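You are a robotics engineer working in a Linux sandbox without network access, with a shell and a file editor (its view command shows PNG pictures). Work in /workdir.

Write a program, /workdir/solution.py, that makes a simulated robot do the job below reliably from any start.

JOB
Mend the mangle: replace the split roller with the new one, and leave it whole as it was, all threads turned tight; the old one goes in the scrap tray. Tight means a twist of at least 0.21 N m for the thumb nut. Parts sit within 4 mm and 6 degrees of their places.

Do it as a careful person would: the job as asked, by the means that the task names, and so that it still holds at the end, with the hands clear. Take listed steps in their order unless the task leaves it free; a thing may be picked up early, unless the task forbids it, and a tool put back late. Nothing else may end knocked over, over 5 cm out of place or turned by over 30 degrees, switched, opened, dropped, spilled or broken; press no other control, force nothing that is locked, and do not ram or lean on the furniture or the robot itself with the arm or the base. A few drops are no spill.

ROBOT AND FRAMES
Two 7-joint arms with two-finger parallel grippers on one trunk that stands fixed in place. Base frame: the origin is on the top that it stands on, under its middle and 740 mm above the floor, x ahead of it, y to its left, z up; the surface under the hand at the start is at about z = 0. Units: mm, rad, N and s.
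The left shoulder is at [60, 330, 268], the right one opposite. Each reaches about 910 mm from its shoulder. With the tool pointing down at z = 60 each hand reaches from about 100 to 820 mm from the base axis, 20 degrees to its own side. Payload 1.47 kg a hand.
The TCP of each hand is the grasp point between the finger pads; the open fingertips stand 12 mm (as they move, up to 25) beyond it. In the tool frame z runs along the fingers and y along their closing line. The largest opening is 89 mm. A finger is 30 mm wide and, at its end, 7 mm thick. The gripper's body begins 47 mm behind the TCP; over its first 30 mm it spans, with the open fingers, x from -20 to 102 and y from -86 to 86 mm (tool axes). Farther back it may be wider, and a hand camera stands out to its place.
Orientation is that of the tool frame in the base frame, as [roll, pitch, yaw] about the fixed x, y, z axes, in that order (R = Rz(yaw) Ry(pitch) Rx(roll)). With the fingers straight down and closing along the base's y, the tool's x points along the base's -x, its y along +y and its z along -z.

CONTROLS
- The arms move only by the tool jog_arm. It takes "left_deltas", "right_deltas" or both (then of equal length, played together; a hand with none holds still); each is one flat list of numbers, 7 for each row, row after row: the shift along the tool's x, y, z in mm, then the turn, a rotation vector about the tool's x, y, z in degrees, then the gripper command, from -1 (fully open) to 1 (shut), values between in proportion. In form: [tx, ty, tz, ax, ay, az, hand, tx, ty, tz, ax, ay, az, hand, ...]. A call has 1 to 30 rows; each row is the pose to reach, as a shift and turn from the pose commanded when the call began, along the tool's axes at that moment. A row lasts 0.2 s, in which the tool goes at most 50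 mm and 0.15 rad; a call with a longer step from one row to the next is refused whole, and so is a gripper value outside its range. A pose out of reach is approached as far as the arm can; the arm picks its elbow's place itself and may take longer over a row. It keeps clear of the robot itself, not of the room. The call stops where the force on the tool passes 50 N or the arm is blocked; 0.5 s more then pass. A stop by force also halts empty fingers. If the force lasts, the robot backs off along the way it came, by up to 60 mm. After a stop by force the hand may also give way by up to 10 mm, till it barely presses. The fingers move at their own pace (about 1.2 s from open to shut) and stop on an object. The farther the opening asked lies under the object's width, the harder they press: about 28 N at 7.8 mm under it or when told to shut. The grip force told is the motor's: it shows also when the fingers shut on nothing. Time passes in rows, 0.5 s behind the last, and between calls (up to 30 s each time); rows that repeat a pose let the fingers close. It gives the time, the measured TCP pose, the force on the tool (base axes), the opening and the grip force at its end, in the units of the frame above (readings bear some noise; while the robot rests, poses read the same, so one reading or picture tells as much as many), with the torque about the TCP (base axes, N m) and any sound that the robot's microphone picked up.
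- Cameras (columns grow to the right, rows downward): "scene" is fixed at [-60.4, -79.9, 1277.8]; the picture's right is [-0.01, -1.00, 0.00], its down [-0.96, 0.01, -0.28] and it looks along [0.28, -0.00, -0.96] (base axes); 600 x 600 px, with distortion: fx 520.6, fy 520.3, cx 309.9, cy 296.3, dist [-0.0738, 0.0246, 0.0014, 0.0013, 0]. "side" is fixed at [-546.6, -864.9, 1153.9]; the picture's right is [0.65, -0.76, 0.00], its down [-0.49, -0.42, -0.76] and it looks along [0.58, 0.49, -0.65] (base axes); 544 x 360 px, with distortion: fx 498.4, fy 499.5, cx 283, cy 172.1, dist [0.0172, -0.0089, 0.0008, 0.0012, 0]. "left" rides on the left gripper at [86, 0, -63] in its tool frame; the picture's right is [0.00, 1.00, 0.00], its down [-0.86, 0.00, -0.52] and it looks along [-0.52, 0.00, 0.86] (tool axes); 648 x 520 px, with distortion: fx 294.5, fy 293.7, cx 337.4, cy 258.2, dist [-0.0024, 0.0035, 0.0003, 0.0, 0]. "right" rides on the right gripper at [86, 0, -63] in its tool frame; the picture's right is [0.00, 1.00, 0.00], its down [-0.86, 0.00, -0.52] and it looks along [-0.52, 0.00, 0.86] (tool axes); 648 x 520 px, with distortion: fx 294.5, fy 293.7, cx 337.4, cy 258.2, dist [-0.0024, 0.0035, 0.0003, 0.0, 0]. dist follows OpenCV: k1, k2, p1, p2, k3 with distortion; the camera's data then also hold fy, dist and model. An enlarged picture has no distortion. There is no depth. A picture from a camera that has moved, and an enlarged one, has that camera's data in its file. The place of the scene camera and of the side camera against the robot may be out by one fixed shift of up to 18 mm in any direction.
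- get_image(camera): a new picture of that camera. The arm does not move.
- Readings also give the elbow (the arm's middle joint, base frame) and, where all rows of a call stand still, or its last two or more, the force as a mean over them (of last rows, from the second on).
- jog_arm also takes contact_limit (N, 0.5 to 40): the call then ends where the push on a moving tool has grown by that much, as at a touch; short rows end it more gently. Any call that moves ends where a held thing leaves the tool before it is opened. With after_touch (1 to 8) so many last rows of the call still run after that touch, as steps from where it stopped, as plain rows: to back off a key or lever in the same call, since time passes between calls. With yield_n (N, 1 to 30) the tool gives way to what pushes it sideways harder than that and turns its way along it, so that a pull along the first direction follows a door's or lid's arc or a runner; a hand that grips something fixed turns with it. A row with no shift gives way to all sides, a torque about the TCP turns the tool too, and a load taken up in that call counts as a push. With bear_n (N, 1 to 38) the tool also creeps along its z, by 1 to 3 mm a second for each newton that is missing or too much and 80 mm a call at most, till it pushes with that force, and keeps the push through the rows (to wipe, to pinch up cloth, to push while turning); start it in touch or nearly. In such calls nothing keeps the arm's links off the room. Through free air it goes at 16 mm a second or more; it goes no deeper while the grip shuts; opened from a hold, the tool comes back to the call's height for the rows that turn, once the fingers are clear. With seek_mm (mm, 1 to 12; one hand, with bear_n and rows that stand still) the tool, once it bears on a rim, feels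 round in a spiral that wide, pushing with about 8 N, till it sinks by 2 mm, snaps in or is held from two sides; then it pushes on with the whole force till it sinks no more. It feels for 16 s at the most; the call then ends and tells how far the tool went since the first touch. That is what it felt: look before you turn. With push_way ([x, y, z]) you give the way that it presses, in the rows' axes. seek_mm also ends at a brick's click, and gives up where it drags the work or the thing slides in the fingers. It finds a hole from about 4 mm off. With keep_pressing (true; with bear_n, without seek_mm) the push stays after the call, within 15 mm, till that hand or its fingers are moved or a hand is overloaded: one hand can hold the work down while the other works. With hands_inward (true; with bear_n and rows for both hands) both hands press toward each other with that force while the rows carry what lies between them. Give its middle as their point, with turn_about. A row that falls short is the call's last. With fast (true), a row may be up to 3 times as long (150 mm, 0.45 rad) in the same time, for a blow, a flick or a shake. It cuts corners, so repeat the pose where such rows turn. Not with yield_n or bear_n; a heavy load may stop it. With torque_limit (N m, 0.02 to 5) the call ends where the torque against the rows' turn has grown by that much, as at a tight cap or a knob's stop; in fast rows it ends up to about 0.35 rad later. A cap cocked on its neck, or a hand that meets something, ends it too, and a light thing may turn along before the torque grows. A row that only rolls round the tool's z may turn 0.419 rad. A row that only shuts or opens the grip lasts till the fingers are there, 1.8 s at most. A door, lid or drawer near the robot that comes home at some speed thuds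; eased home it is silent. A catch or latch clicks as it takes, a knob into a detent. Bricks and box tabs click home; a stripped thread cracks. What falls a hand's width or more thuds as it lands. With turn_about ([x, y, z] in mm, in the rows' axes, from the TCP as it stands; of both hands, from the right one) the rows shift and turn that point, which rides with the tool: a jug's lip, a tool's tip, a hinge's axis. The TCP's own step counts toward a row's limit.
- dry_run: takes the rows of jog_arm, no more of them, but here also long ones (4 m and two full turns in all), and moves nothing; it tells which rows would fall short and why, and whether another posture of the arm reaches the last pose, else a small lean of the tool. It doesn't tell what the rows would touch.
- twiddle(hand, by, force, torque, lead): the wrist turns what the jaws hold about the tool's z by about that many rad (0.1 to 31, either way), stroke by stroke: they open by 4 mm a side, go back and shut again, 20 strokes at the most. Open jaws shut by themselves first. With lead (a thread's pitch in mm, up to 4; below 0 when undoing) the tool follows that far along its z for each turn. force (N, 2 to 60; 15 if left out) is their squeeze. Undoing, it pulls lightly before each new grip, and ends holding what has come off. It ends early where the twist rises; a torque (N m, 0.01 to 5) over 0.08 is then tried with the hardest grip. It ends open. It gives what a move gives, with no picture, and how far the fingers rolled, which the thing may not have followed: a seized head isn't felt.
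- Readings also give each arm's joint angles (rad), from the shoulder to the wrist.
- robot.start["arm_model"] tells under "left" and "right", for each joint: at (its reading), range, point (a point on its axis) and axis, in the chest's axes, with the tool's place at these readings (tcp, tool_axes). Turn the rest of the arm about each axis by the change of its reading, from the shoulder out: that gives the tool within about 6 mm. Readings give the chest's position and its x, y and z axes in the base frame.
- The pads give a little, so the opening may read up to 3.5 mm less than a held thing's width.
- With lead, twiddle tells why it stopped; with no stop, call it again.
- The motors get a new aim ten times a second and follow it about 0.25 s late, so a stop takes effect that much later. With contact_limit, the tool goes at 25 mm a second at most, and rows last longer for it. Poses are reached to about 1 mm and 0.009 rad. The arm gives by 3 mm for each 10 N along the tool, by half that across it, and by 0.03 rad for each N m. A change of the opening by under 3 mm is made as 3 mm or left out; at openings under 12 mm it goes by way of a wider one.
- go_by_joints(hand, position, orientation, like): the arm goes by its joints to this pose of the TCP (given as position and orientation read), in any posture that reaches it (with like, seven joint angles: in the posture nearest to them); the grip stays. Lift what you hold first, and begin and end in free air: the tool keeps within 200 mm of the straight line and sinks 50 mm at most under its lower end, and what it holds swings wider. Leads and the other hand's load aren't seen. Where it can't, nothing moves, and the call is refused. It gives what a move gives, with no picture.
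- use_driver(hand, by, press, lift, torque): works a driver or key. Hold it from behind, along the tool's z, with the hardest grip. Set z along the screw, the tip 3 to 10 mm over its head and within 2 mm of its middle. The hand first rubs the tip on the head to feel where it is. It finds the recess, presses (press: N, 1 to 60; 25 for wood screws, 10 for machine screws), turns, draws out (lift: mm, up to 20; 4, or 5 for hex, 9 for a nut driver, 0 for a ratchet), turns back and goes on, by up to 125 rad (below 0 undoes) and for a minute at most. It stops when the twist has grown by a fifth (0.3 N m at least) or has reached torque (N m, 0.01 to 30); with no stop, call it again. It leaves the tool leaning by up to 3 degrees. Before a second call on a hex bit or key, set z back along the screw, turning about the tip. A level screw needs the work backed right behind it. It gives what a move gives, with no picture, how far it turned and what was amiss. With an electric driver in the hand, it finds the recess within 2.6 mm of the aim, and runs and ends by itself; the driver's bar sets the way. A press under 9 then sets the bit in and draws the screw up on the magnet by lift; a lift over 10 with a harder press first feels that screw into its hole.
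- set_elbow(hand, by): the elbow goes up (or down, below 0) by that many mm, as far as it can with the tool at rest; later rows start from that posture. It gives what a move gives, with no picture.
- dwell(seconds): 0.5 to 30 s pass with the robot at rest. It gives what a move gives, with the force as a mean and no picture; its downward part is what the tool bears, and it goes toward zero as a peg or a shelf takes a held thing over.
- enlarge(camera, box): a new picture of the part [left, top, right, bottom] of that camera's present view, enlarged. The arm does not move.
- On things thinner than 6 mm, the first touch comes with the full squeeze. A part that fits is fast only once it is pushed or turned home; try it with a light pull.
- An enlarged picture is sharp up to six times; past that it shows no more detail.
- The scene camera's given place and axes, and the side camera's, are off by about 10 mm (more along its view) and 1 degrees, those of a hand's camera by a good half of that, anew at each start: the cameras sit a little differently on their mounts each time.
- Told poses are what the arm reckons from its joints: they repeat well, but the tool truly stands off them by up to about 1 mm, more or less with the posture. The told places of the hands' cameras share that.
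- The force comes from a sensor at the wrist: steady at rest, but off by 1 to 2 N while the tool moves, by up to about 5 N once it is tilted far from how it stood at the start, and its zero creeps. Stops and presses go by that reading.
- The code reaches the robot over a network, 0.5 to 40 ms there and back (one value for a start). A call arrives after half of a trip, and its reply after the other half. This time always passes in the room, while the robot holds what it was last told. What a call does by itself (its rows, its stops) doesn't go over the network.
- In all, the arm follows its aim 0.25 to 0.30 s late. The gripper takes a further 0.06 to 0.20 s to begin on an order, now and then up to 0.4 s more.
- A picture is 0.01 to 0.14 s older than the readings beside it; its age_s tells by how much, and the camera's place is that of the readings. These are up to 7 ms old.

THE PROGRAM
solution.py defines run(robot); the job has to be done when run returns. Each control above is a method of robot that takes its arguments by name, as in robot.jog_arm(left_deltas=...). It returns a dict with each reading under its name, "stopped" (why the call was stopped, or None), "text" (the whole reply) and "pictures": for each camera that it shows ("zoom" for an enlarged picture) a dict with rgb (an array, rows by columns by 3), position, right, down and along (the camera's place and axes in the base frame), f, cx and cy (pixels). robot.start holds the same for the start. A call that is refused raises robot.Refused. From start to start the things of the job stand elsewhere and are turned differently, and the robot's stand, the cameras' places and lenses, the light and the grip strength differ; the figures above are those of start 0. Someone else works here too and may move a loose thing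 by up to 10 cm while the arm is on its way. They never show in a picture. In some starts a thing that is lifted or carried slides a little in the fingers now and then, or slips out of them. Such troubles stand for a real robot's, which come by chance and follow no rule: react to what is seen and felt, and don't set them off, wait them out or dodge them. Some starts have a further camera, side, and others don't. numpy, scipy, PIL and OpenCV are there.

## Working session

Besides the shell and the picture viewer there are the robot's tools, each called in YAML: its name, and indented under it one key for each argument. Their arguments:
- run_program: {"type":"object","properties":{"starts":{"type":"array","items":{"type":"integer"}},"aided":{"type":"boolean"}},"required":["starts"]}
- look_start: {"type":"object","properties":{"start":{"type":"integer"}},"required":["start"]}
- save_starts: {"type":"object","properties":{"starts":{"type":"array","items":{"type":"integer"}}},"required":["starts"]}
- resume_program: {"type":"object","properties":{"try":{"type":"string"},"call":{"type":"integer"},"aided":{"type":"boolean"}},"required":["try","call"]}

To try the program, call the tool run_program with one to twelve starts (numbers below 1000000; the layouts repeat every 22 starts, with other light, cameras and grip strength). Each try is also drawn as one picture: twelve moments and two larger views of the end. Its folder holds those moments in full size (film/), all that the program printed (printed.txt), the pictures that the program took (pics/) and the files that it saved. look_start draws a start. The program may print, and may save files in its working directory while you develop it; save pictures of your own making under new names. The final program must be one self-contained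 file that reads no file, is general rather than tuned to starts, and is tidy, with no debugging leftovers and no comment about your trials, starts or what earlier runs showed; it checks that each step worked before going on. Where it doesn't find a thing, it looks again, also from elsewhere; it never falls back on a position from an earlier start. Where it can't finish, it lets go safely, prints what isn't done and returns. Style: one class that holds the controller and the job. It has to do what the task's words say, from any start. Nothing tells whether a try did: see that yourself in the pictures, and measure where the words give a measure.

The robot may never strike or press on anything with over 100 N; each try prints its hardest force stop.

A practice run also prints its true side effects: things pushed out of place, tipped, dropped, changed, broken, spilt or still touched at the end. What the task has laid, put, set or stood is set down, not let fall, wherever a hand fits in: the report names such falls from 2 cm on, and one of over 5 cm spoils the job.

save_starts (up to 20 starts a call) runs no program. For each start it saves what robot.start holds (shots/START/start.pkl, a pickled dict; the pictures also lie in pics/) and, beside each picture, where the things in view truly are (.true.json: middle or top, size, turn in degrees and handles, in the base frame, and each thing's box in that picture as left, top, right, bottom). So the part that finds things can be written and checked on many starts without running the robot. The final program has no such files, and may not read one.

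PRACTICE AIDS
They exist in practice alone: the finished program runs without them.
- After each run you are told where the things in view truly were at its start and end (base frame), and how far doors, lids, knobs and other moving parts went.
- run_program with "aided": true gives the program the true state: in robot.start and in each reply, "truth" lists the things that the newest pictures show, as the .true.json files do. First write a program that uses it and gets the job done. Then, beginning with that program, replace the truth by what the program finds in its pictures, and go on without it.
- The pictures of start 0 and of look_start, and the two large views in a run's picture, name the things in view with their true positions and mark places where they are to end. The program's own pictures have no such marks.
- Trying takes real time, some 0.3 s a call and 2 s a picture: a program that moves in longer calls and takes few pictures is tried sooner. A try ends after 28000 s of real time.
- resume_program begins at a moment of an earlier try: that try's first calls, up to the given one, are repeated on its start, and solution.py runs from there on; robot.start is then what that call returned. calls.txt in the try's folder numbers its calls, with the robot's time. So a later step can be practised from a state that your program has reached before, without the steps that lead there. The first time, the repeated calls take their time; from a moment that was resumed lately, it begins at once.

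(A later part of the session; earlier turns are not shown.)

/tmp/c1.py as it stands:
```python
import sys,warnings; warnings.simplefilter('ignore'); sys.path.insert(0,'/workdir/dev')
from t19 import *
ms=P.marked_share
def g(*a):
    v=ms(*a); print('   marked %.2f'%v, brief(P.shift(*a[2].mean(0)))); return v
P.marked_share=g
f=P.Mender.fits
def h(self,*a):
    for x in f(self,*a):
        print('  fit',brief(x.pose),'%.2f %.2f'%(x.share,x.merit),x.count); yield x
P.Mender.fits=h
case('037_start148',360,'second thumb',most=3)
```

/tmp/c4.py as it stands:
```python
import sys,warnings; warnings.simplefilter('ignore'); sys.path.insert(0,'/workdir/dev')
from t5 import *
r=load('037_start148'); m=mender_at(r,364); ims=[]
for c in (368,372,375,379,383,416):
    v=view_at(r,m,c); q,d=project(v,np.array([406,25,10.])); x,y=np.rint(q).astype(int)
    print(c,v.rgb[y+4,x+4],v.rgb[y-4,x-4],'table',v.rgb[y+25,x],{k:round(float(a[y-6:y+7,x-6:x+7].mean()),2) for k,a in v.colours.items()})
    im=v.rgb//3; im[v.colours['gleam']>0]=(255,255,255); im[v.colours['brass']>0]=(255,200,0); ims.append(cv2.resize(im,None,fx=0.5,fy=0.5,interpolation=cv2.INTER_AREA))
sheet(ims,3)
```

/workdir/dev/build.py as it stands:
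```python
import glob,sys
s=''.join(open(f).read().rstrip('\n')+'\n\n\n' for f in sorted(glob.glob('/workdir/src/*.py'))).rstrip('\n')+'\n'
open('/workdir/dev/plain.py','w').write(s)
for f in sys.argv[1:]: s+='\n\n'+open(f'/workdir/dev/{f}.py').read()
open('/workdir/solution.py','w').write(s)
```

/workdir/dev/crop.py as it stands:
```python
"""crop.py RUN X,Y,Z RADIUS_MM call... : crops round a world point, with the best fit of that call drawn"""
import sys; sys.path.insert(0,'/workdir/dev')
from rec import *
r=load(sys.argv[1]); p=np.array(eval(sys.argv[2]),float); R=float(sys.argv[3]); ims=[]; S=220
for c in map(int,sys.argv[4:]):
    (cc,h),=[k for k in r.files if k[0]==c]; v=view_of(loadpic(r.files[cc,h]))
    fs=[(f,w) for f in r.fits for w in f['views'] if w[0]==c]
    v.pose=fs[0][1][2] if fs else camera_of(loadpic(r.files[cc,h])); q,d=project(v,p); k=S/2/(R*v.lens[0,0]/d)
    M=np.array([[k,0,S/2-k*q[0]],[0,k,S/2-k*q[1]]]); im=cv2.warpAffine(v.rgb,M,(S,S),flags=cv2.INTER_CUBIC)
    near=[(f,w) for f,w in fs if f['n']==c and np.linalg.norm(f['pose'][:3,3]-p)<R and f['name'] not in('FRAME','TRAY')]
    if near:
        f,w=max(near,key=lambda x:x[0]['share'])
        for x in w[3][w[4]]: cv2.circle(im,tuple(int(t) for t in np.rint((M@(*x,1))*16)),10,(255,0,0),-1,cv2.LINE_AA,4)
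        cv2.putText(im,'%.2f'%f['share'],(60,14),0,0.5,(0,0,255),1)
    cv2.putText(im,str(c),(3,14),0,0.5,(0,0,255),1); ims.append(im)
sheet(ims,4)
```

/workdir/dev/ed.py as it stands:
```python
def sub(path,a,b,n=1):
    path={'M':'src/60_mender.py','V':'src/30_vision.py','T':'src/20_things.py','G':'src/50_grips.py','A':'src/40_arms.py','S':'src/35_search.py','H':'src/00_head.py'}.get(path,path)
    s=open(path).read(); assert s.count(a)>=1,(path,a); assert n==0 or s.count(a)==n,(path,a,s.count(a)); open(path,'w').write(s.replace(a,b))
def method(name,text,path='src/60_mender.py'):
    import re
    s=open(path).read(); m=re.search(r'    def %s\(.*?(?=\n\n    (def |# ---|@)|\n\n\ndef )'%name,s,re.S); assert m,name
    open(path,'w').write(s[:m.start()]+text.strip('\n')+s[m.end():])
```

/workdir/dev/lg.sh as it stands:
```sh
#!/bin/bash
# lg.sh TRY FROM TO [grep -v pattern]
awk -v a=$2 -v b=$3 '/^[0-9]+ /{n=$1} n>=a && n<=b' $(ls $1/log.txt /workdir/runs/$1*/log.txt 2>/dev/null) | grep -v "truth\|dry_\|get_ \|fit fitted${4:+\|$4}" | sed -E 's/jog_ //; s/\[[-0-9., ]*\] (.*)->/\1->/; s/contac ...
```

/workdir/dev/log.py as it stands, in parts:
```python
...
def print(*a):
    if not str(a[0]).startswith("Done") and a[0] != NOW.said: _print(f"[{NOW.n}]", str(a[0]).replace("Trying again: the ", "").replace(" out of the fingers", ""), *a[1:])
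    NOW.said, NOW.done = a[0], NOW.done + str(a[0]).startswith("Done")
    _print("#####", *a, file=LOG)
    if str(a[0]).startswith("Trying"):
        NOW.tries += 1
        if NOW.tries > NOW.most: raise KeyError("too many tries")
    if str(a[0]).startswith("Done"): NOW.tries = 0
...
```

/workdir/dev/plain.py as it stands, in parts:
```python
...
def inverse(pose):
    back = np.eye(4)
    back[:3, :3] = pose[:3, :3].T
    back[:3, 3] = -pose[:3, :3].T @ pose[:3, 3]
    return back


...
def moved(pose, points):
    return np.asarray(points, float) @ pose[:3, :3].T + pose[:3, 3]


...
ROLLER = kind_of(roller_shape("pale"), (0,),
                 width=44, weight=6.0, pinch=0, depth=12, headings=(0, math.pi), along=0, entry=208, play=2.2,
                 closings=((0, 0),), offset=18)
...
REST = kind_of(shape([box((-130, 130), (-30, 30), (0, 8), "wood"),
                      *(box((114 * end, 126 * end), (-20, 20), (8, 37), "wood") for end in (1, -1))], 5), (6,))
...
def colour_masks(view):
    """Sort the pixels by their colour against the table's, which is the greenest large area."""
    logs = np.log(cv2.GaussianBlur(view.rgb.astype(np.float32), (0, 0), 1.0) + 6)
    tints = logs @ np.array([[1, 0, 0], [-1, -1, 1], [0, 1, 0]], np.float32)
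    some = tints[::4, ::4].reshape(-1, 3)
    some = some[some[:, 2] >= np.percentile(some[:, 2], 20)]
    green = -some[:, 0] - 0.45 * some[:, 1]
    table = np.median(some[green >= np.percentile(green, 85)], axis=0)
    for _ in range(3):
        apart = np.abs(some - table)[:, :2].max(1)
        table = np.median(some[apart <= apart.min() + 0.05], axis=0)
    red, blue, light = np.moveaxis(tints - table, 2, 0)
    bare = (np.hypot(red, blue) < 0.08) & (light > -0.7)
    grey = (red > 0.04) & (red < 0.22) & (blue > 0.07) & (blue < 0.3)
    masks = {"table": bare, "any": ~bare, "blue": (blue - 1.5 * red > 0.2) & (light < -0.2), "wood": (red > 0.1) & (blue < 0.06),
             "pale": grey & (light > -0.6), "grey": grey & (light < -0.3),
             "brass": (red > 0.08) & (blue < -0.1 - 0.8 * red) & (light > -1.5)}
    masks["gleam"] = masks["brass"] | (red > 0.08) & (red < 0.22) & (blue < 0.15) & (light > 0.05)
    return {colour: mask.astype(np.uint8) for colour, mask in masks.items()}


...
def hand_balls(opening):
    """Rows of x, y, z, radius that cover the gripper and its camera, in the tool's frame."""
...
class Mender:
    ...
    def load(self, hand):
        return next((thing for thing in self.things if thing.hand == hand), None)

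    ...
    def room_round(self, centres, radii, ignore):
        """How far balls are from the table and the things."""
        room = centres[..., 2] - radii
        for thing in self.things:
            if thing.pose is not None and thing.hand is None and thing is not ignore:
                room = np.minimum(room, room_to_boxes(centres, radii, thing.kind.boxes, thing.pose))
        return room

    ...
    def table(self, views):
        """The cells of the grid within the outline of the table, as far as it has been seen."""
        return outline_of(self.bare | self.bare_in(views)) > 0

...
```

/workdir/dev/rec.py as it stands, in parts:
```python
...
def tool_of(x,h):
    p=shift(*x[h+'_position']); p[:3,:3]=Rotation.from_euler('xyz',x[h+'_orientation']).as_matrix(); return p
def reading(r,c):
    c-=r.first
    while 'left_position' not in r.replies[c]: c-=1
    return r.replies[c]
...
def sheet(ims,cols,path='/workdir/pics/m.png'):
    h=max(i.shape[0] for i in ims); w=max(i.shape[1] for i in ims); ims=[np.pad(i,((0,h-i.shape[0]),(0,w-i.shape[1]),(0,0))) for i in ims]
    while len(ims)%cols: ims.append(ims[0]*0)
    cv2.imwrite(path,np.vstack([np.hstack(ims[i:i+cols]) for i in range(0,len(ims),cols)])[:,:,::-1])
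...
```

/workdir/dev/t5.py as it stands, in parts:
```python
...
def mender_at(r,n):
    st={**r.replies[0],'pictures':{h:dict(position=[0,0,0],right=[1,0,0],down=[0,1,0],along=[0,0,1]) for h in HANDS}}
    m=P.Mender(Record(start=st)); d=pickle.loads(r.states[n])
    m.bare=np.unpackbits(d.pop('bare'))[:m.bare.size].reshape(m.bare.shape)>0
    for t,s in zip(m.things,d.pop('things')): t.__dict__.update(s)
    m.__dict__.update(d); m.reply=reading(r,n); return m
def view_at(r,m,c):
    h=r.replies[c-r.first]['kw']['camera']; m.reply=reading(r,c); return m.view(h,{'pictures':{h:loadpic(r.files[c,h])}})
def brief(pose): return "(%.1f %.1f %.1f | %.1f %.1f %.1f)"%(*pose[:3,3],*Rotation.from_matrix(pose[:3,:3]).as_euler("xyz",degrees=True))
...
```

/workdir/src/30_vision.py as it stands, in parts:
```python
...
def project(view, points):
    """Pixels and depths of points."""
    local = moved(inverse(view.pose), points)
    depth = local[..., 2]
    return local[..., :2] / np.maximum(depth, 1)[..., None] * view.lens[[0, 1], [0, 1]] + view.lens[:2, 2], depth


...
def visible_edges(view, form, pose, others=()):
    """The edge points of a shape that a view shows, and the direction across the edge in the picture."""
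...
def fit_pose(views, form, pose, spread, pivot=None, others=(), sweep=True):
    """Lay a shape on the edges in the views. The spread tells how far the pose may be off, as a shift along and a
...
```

View /workdir/pics/m.png

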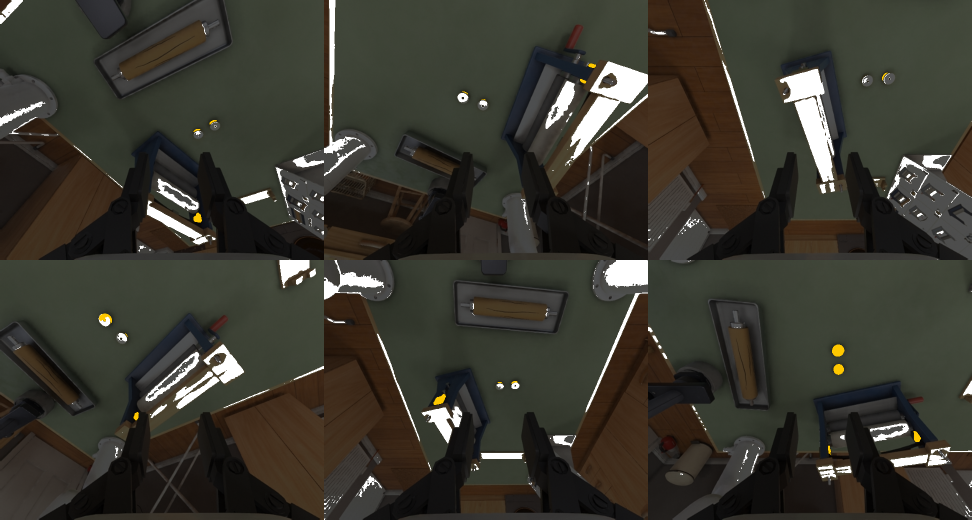

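```bash
cd /workdir; python3 - <<'E'
import sys; sys.path.insert(0,'dev')
from ed import *
sub('S','''    masks = {"table": bare, "any": ~bare, "blue": (blue - 1.5 * red > 0.2) & (light < -0.2), "wood": (red > 0.1) & (blue < 0.06),
             "pale": grey & (light > -0.6), "grey": grey & (light < -0.3),
             "brass": (red > 0.08) & (blue < -0.1 - 0.8 * red) & (light > -1.5)}
''','''    _, islands, stats, _ = cv2.connectedComponentsWithStats((~bare).astype(np.uint8))
    glare = (stats[:, [cv2.CC_STAT_WIDTH, cv2.CC_STAT_HEIGHT]].max(1) < 70)[islands] & ~bare & (light > 0.05)
    masks = {"table": bare, "any": ~bare, "blue": (blue - 1.5 * red > 0.2) & (light < -0.2), "wood": (red > 0.1) & (blue < 0.06),
             "pale": grey & (light > -0.6), "grey": grey & (light < -0.3),
             "brass": (red > 0.08) & (blue < -0.1 - 0.8 * red) & (light > -1.5) | glare}
''')
sub('S','''which is the greenest large area."""''','''which is the greenest large area. Brass is
    yellow, or else a small island of glare on the table."""''')
sub('dev/t19.py',"CASES=[","CASES=[('037_start148',360,'second thumb'),('037_start149',52,'first thumb'),('037_start150',94,'top bar'),")
E
python3 dev/build.py; python3 /tmp/c4.py;  python3 /tmp/c1.py | tail -1; W=200 dev/lg.sh 037_start155 170 222 | grep -v "look_at>go\|step_aside>go" | head -60
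```

```text
368 [243 250 253] [246 246 231] table [164 178 145] {'table': 0.0, 'any': 1.0, 'blue': 0.0, 'wood': 0.01, 'pale': 0.98, 'grey': 0.0, 'brass': 0.97, 'gleam': 0.97}
372 [255 255 249] [227 222 198] table [171 186 152] {'table': 0.0, 'any': 1.0, 'blue': 0.0, 'wood': 0.04, 'pale': 0.95, 'grey': 0.0, 'brass': 0.91, 'gleam': 0.91}
375 [255 255 255] [254 254 232] table [184 200 162] {'table': 0.0, 'any': 1.0, 'blue': 0.0, 'wood': 0.03, 'pale': 0.96, 'grey': 0.0, 'brass': 0.91, 'gleam': 0.91}
379 [255 255 239] [255 255 236] table [179 194 158] {'table': 0.0, 'any': 1.0, 'blue': 0.0, 'wood': 0.22, 'pale': 0.7, 'grey': 0.0, 'brass': 0.89, 'gleam': 0.89}
383 [231 231 206] [241 236 205] table [161 176 144] {'table': 0.06, 'any': 0.94, 'blue': 0.0, 'wood': 0.33, 'pale': 0.44, 'grey': 0.0, 'brass': 0.83, 'gleam': 0.83}
416 [214 173  83] [215 168  73] table [169 187 152] {'table': 0.0, 'any': 1.0, 'blue': 0.0, 'wood': 1.0, 'pale': 0.0, 'grey': 0.0, 'brass': 1.0, 'gleam': 1.0}
148 360 second thumb 2 views True (401.5 25.0 0.0 | 0.0 0.0 -0.5) mid [401.  25.   8.] rest True vague False truth None 0.2s
 find split roller True 150 [170] (371.3 516.4 26.4 | 0.0 0.3 173.0) was (370.7 516.5 26.0 | 0.0 0.0 173.2) shares [0.91,0.82]
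##### Done: scrap the split roller.
172 t330 L approach>go 30r -> [293.0,-285.4,123.6] (0.0 0.1 -72.0) F[0.1,-0.3,-0.2] T[0.04,0.01,-0.02] w56.0 
 find new roller True 150 [173] (273.5 -229.5 30.5 | 0.0 0.1 107.9) was (271.7 -229.0 32.2 | 0.0 -0.1 107.8) shares [0.81]
175 t331 L take>move 3r -> [274.3,-229.9,91.3] (0.0 0.0 -72.0) F[-0.1,0.0,-0.4] T[0.0,-0.02,-0.02] w56.0 
176 t334 L take>move 10r {'cl': 5} -> [274.4,-229.8,50.4] (0.0 0.1 -72.0) F[1.2,0.1,-0.7] T[0.05,-0.03,-0.03] w56.0 STOP 10
##### Trying again: the fingers met something on their way to the new roller.
177 t335 L back_off>grip 1r -> [273.9,-230.2,50.9] (0.0 0.0 -72.0) F[1.2,0.0,-0.6] T[0.03,0.01,-0.02] w56.0 
179 t336 L bring>back_off 3r -> [274.1,-229.2,125.7] (0.0 0.0 -72.1) F[0.0,-0.3,-0.5] T[0.04,-0.01,-0.02] w56.0 
181 t337 L approach>go 3r -> [291.6,-286.6,122.5] (-0.2 -0.4 -72.0) F[-0.3,-0.4,-0.6] T[0.05,-0.04,-0.02] w56.0 
 find new roller True 150 [182] (273.3 -230.1 31.0 | 0.0 0.2 107.9) was (273.5 -229.5 30.5 | 0.0 0.1 107.9) shares [0.8,0.57]
184 t339 L take>move 3r -> [273.2,-230.0,91.3] (-0.2 -0.5 -72.0) F[-0.2,-0.3,-0.2] T[0.04,-0.03,-0.02] w56.0 
185 t341 L take>move 10r {'cl': 5} -> [272.9,-230.0,51.0] (-0.3 -0.5 -72.1) F[-0.1,0.1,0.7] T[0.04,0.02,-0.04] w56.3 STOP 10
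##### Trying again: the fingers met something on their way to the new roller.
186 t342 L back_off>grip 1r -> [272.9,-230.0,51.1] (-0.3 -0.5 -72.0) F[-0.04,-0.13,0.47] T[0.06,0.03,-0.04] w56.3 
188 t343 L bring>back_off 3r -> [273.0,-230.1,126.3] (-0.1 -0.2 -72.0) F[-0.1,-0.3,-0.2] T[0.04,0.0,-0.03] w56.0 
190 t349 L approach>go 24r -> [255.2,-172.7,122.7] (-0.3 0.2 107.8) F[-0.1,-0.5,-0.3] T[0.06,-0.03,-0.02] w56.0 
 find new roller True 150 [191] (272.8 -228.6 30.2 | 0.0 -0.4 108.0) was (273.3 -230.1 31.0 | 0.0 0.2 107.9) shares [0.83,0.76]
193 t351 L take>move 3r -> [273.6,-228.9,90.2] (0.0 -0.4 107.9) F[0.0,-0.4,-0.1] T[0.05,-0.01,-0.02] w56.0 
194 t354 L take>move 10r {'cl': 5} -> [274.5,-228.3,50.0] (0.0 -0.4 107.9) F[0.5,-0.2,0.0] T[0.05,-0.02,-0.03] w56.0 STOP 10
##### Trying again: the fingers met something on their way to the new roller.
195 t355 L back_off>grip 1r -> [273.7,-228.3,50.5] (-0.1 -0.3 108.0) F[1.08,-0.27,-0.21] T[0.01,-0.03,0.01] w56.0 
197 t356 L bring>back_off 3r -> [272.0,-228.6,125.5] (-0.0 -0.4 107.8) F[0.1,-0.4,-0.4] T[0.05,0.01,-0.03] w56.0 
202 t371 R approach>go 14r -> [291.0,-284.9,122.1] (0.0 0.3 -72.0) F[-0.1,-0.2,0.4] T[0.03,0.0,0.0] w56.0 
 find new roller True 150 [203] (272.7 -229.5 30.2 | 0.0 -0.1 107.9) was (272.8 -228.6 30.2 | 0.0 -0.4 108.0) shares [0.82,0.81]
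205 t372 R take>move 3r -> [272.6,-229.4,90.3] (-0.1 0.3 -72.0) F[0.1,0.0,0.0] T[0.0,0.03,0.01] w56.0 
206 t374 R take>move 10r {'cl': 5} -> [274.3,-228.7,43.6] (0.0 0.4 -72.0) F[2.8,-0.1,2.1] T[-0.03,0.06,0.03] w55.6 
 fit has_stayed ROLLER [207] (272.6 -229.6 30.5 | -0.0 0.1 107.9) moved [-0. 0.13 0.26] [-0. 0.19 -0. ] share 0.95 n 100
208 t377 R take>grip 1r -> [272.8,-229.5,41.6] (-0.1 0.2 -72.0) F[-0.24,-1.13,0.55] T[0.02,0.06,0.02] w43.6 
209 t378 R rise>move 3r -> [272.6,-229.4,102.3] (-0.0 0.2 -72.1) F[0.4,0.3,-5.3] T[-0.04,0.06,-0.01] w43.6 
##### Trying again: the right hand finds no way with the new roller.
211 t379 R bring>back_off 3r -> [272.5,-229.9,177.0] (-0.0 0.2 -72.0) F[0.1,-0.3,-5.2] T[0.04,0.02,0.0] w43.6 
##### Trying again: the right hand finds no way with the new roller.
213 t380 R bring>back_off 3r -> [273.0,-229.5,252.6] (-0.0 0.2 -72.0) F[0.2,0.1,-4.8] T[-0.01,0.03,0.01] w43.6 
215 t387 R carry>go 30r -> [266.8,-425.9,114.4] (-0.1 0.1 163.4) F[-0.1,-0.1,-5.0] T[0.03,-0.01,0.0] w43.6 
216 t389 R carry>go 4r -> [256.3,-443.8,94.7] (0.0 0.2 -172.8) F[-0.1,-0.1,-5.1] T[0.02,0.0,-0.01] w43.6 
 fit measure_load ROLLER [217] (256.4 -444.0 83.4 | -0.0 0.2 7.1) moved [ 0.03 -0.16 0.71] [-0.01 0.36 -0.1 ] share 0.96 n 98
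 fit measure_load ROLLER [217] (256.3 -444.0 83.4 | -0.0 0.3 7.1) moved [-0.02 -0.16 0.66] [-0. 0.48 -0.1 ] share 0.98 n 98
 fit measure_load ROLLER [217] (257.0 -443.9 83.4 | -0.0 0.3 7.1) moved [ 0.66 -0.16 0.66] [-0. 0.48 -0.1 ] share 0.97 n 99
218 t390 R set_down>move 3r -> [255.9,-443.5,45.7] (0.0 0.6 -172.3) F[0.0,-0.2,-4.8] T[0.03,0.01,-0.01] w43.6 
219 t392 R set_down>lower 11r {'cl': 3} -> [255.4,-444.7,34.3] (0.0 0.6 -172.3) F[0.0,-0.4,-4.9] T[0.07,0.02,0.01] w43.6 STOP 9 
220 t393 R let_go>grip 1r -> [256.6,-444.3,34.5] (0.0 0.6 -172.3) F[-0.18,-0.27,-0.77] T[0.03,0.01,0.01] w56.0 
221 t395 R let_go>move 3r -> [255.8,-444.3,114.3] (0.1 0.8 -172.3) F[0.3,0.1,0.2] T[-0.02,0.05,0.0] w56.0 
```

```bash
cd /workdir; grep -n "find roller rest" runs/037_start155/log.txt | cut -c1-200; grep "^176 \|^185 " runs/037_start155/log.txt | cut -c1-400; python3 dev/crop.py 037_start155 273,-229,30 190 173 191 203 207
```

```text
45:      find roller rest True 200 [21, 25, 28] (349.0 -250.9 0.0 | 0.0 0.0 180.0) was (271.7 -229.0 0.0 | 0.0 0.0 107.8) shares [0.58, 0.57, 0.56]
176 t334 L jog_ take>move 10r [-0.3, 0.3, 48.3, -0.0, 0.0, 0.0] {'contact_limit': 5} -> [274.4, -229.8, 50.4] (0.0 0.1 -72.0) F[1.2, 0.1, -0.7] T[0.05, -0.03, -0.03] w56.0 STOP 10
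185 t341 L jog_ take>move 10r [-0.2, -0.1, 48.1, 0.0, -0.1, 0.0] {'contact_limit': 5} -> [272.9, -230.0, 51.0] (-0.3 -0.5 -72.1) F[-0.1, 0.1, 0.7] T[0.04, 0.02, -0.04] w56.3 STOP 10
```

View /workdir/pics/m.png

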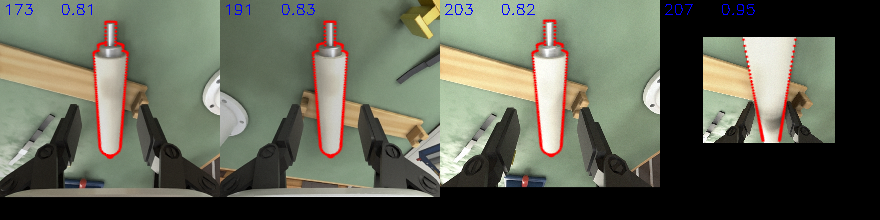

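```bash
cd /workdir; cat > /tmp/c5.py <<'E'
import sys,warnings; warnings.simplefilter('ignore'); sys.path.insert(0,'/workdir/dev')
from t5 import *
r=load('037_start155'); m=mender_at(r,175); part=m.new
for n in (176,185,194,206):
    t=tool_of(reading(r,n),'left' if n<200 else 'right'); b=hand_balls(56); c=moved(t,b[:,:3]); room=m.room_round(c,b[:,3],part); print(n,room.min().round(1),moved(inverse(m.rest.pose),c[room.argmin()]))
ims=[]
for c in (173,191,207):
    v=view_at(r,m,c); f=P.fit_pose([v],REST.form,m.rest.pose,[8,8,2,.005,.005,.04],others=[(ROLLER.form,part.pose)]); print(brief(f.pose),f.share)
    e=visible_edges(v,REST.form,f.pose,[(ROLLER.form,part.pose)]); q,d=project(v,moved(m.rest.pose,(120,0,20))); S=320;k=S/2/(45*v.lens[0,0]/d)
    M=np.array([[k,0,S/2-k*q[0]],[0,k,S/2-k*q[1]]]); im=cv2.warpAffine(v.rgb,M,(S,S),flags=cv2.INTER_CUBIC)
    for x in e.pixels: cv2.circle(im,tuple(int(t) for t in np.rint((M@(*x,1))*16)),20,(255,0,0),-1,cv2.LINE_AA,4)
    ims.append(im)
sheet(ims,3)
E
python3 /tmp/c5.py
```

```text
176 2.8 [108.09 -22.29  32.29]
185 1.3 [109.64 -21.9   32.96]
194 3.6 [108.04 -23.92  31.99]
206 3.2 [108.22 -23.48  25.55]
(356.7 -247.0 -4.7 | -0.0 -0.1 -179.9) 0.782258064516129
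(347.3 -249.4 2.2 | -0.0 0.1 -179.3) 0.5247524752475248
(345.5 -248.8 -1.7 | 0.2 -0.1 -180.0) 0.8888888888888888
```

View /workdir/pics/m.png

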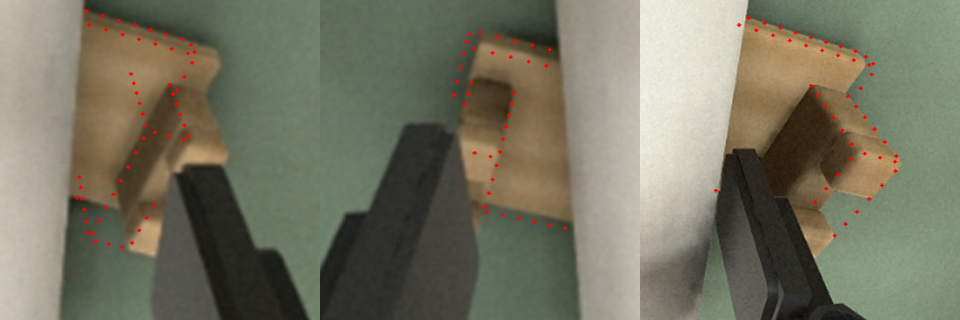

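```bash
cd /workdir; ls; wc -l src/*.py; cat src/40_arms.py
```

```text
dev
pics
runs
shots
solution.py
src
start0
summ.py
   108 src/00_head.py
   105 src/10_solids.py
   115 src/20_things.py
   176 src/30_vision.py
   240 src/35_search.py
   170 src/40_arms.py
   159 src/50_grips.py
  1022 src/60_mender.py
  2095 total
# ----------------------------------------------------------------------------------------------- arms

# Capsules round the right arm with its joints at zero, from the shoulder; the left arm is its mirror image.
LINK_CAPSULES = ((0, (0, 0, -215), (0, 0, 0), 54), (1, (0, 0, 0), (0, 80, 0), 54), (1, (0, 85, 0), (0, 85, 125), 48),
                 (1, (0, 40, 125), (0, 0, 125), 48), (1, (0, 0, 175), (0, 0, 225), 48), (2, (52, 10, 293), (52, -80, 293), 52),
                 (3, (26, -90, 330), (-25, -90, 400), 46), (3, (-25, -45, 400), (-25, 0, 400), 48),
                 (3, (-25, 0, 450), (-25, 0, 500), 47), (4, (-25, -55, 555), (-25, -65, 635), 42),
                 (5, (-25, 15, 635), (-101, 0, 625), 45), (5, (-101, 0, 670), (-101, 0, 720), 44))
SWIVELS = (0.0, 0.7, -0.7, 1.3, -1.3)
MAST_CAPSULES = (((0, 0, 30), (0, 0, 60), 52), ((-70, 0, 110), (60, 0, 110), 34), ((-10, 0, 135), (-165, 0, 650), 29),
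                 ((-140, 0, 720), (-100, 0, 830), 90))


def balls_along(start, end, radius):
    count = math.ceil(math.dist(start, end) / (1.1 * radius)) + 1
    return [(*centre, radius) for centre in np.linspace(start, end, count)]


def hand_balls(opening):
    """Rows of x, y, z, radius that cover the gripper and its camera, in the tool's frame."""
    half, tip = opening / 2, fingertip(opening)
    balls = [(0, 0, -128, 40), (0, 0, -67, 20), (86, 0, -64, 17), (74, 0, -92, 14), (58, 0, -120, 14)]
    for side in (1, -1):
        balls += [(0, side * 18, -100, 36), (0, side * 30, -67, 20), (0, side * (half + 22), tip - 70, 20)]
        balls += [(x, side * (half + 7), tip - 38, 8) for x in (-8, 8)]
        balls += [(x, side * (half + 3.5), tip - back, 3.5) for x in (-11.5, 0, 11.5) for back in (3.5, 18)]
    return np.array(balls)


def link_poses(arm, angles):
    """For rows of joint angles: how each of the seven links has moved from where it is with all joints at zero."""
    angles = np.asarray(angles, float)[..., None, None]
    links = np.eye(4) + np.sin(angles) * arm.twists + (1 - np.cos(angles)) * (arm.twists @ arm.twists)
    for joint in range(1, 7):
        links[..., joint, :, :] = links[..., joint - 1, :, :] @ links[..., joint, :, :]
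    return links


def twists_of(points, axes):
    twists = np.zeros((7, 4, 4))
    for twist, point, axis in zip(twists, points, axes):
        twist[:3, :3] = cross_matrix(axis)
        twist[:3, 3] = np.cross(point, axis)
    return twists


def arm_of(model, chest):
    """The robot's own arm model, turned back to where all joints stand at zero."""
    points, axes = moved(chest, model["point"]), np.array(model["axis"], float) @ chest[:3, :3].T
    axes /= np.linalg.norm(axes, axis=1)[:, None]
    tool = shift(*model["tcp"])
    tool[:3, :3] = Rotation.from_matrix(np.array(model["tool_axes"]).T).as_matrix()
    links = link_poses(Record(twists=twists_of(points, axes)), -np.array(model["at"]))
    points = np.array([moved(link, point) for link, point in zip(links, points)])
    axes = np.einsum("nij,nj->ni", links[:, :3, :3], axes)
    mirror = round(axes[0, 2])
    balls = np.array([(link, *ball) for link, *capsule in LINK_CAPSULES for ball in balls_along(*capsule)])
    balls[:, 1:4] = balls[:, 1:4] * (1, mirror, 1) + points[1]
    limits = np.array(model["range"], float).T + [[0.06], [-0.06]]
    limits[0, 3] = 0.62  # short of the stretched elbow
    return Record(points=points, axes=axes, twists=twists_of(points, axes), tool=links[6] @ chest @ tool, limits=limits,
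                  shoulder=points[1], mirror=mirror, balls=balls)


def arm_balls(arm, angles, carried):
    """The balls of an arm at rows of joint angles, with the carried ones that are given in the tool's frame."""
    balls = np.r_[arm.balls, np.c_[np.full(len(carried), 6), moved(arm.tool, carried[:, :3]), carried[:, 3]]]
    links, owners = link_poses(arm, angles), balls[:, 0].astype(int)
    centres = [balls[owners == link, 1:4] @ np.swapaxes(links[..., link, :3, :3], -1, -2) + links[..., link, None, :3, 3]
               for link in range(7)]
    return Record(centres=np.concatenate(centres, axis=-2), radii=balls[:, 4], links=owners)


def room_to_boxes(centres, radii, boxes, pose):
    """Distance from balls to the nearest of some boxes; it is exact only where it is small."""
    def distance(points, low, high):
        return np.linalg.norm(np.maximum(np.maximum(low - points, points - high), 0), axis=-1)

    local = moved(inverse(pose), centres)
    room = distance(local, boxes[:, 0].min(0), boxes[:, 1].max(0))
    near = room - radii < 40
    room[near] = distance(local[near][:, None], boxes[:, 0], boxes[:, 1]).min(1)
    return room - radii


def room_to_balls(centres, radii, others, other_radii):
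    """Least distance between two sets of balls, for each row of them."""
    squares = (centres ** 2).sum(-1)[..., None] + (others ** 2).sum(-1)[..., None, :] - 2 * centres @ np.swapaxes(others, -1, -2)
    return (np.sqrt(np.maximum(squares, 0)) - radii[:, None] - other_radii).min((-1, -2))


def step_towards(arm, angles, goals):
    """One step of least joint motion, as the robot takes it, and whether the goals were all but reached before it."""
    links = link_poses(arm, angles)
    tools = links[:, 6] @ arm.tool
    axes = np.einsum("njab,jb->nja", links[:, :, :3, :3], arm.axes)
    points = np.einsum("njab,jb->nja", links[:, :, :3, :3], arm.points) + links[:, :, :3, 3]
    slopes = np.concatenate([np.cross(axes, tools[:, None, :3, 3] - points) / 300, axes], axis=2)
    turns = Rotation.from_matrix(goals[:, :3, :3] @ np.swapaxes(tools[:, :3, :3], 1, 2)).as_rotvec()
    miss = np.c_[(goals[:, :3, 3] - tools[:, :3, 3]) / 300, turns]
    step = (slopes @ np.linalg.solve(np.swapaxes(slopes, 1, 2) @ slopes + 1e-4 * np.eye(6), miss[..., None]))[..., 0]
    step *= 0.4 / np.maximum(np.abs(step).max(1, keepdims=True), 0.4)
    return angles + step, np.abs(miss).max(1) < 0.01


def within_limits(arm, angles):
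    return ((angles > arm.limits[0]) & (angles < arm.limits[1])).all(-1)


def follow(arm, starts, paths):
    """The joint angles along paths of tool poses, and which of the poses are reached."""
    longest = max(map(len, paths))
    paths = np.array([[*path, *[path[-1]] * (longest - len(path))] for path in paths])
    angles, trace = np.broadcast_to(starts, (len(paths), 7)), []
    for goals in np.swapaxes(paths, 0, 1):
        for _ in range(3):
            angles, reached = step_towards(arm, angles, goals)
        trace.append((angles, reached & within_limits(arm, angles)))
    return [np.stack(column, axis=1) for column in zip(*trace)]


def postures(arm, goals, swivel):
    """Elbow-up joint angles for tool poses, with the elbow swung sideways by about the swivel, and which are reached."""
    goals = np.array(goals)
    angles = np.tile([0.0, 0.0, 0.0, 1.6, 0.0, 1.54, 0.0], (len(goals), 1))
    angles[:, 0] = arm.mirror * np.arctan2(goals[:, 1, 3] - arm.shoulder[1], goals[:, 0, 3] - arm.shoulder[0]) + swivel
    angles[:, 2] = -swivel
    rolls = np.swapaxes(link_poses(arm, angles)[:, 6] @ arm.tool, 1, 2) @ goals
    angles[:, 6] = np.arctan2(rolls[:, 1, 0], rolls[:, 0, 0]) * (arm.axes[6] @ arm.tool[:3, 2])
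    for _ in range(12):
        angles, reached = step_towards(arm, angles, goals)
    angles[:, 6] = wrapped(angles[:, 6])
    return angles, reached & within_limits(arm, angles)


def awkwardness(arm, angles):
    """About how many seconds of detour it is worth to avoid a posture."""
    spare = np.minimum(angles - arm.limits[0], arm.limits[1] - angles).min(-1)
    return 2.5 * np.maximum(np.abs(angles[..., 2]) - 0.5, 0) ** 2 + 8 * np.maximum(0.3 - spare, 0)


def routes(arm, start, goal):
    """Ways of the tool from start to goal: up, round the arm's base and down, with the hand turning either way."""
    offsets = np.array([start[:2, 3], goal[:2, 3]]) - arm.shoulder[:2]
    radii, bearings = np.hypot(*offsets.T), np.arctan2(offsets[:, 1], offsets[:, 0])
    change = Rotation.from_matrix(goal[:3, :3] @ start[:3, :3].T)
    yaw = wrapped(2 * math.atan2(*change.as_quat()[2:]))
    lean = (Rotation.from_rotvec(-yaw * UP) * change).as_rotvec()
    length = math.hypot(radii[1] - radii[0], radii.max() * (bearings[1] - bearings[0]))
    lowest = max(start[2, 3], goal[2, 3])
    found = []
    levels = {max(lowest, level) for level in (0, 170, 335, 400)}
    spans = ((0, 1), (0.3, 0.7), (0, 0.3), (0.7, 1), (0, 0.6), (0.4, 1))
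    for height, (up, down), swing in itertools.product(levels, spans, (yaw, yaw - math.copysign(2 * math.pi, yaw))):
        knots = np.array([(0, start[2, 3]), (up, height), (down, height), (1, goal[2, 3])])
        stops = [knots[-1:]]
        for a, b in zip(knots[-2::-1], knots[:0:-1]):
            share, rise = b - a
            rows = max(math.hypot(share * length, rise) / 44, share * (abs(swing) + np.linalg.norm(lean)) / 0.14)
            stops.insert(0, np.linspace(a, b, math.ceil(rows), endpoint=False))
        shares, heights = np.concatenate([knots[:1], np.concatenate(stops)[1:-1], knots[-1:]])[1:].T
        path = np.tile(np.eye(4), (len(shares), 1, 1))
        spins = Rotation.from_rotvec(np.outer(shares, swing * UP)) * Rotation.from_rotvec(np.outer(shares, lean))
        radius, bearing = np.interp(shares, (0, 1), radii), np.interp(shares, (0, 1), bearings)
        path[:, :3, :3] = spins.as_matrix() @ start[:3, :3]
        path[:, :3, 3] = np.c_[arm.shoulder[0] + radius * np.cos(bearing), arm.shoulder[1] + radius * np.sin(bearing), heights]
        found.append(list(path))
    return found
```

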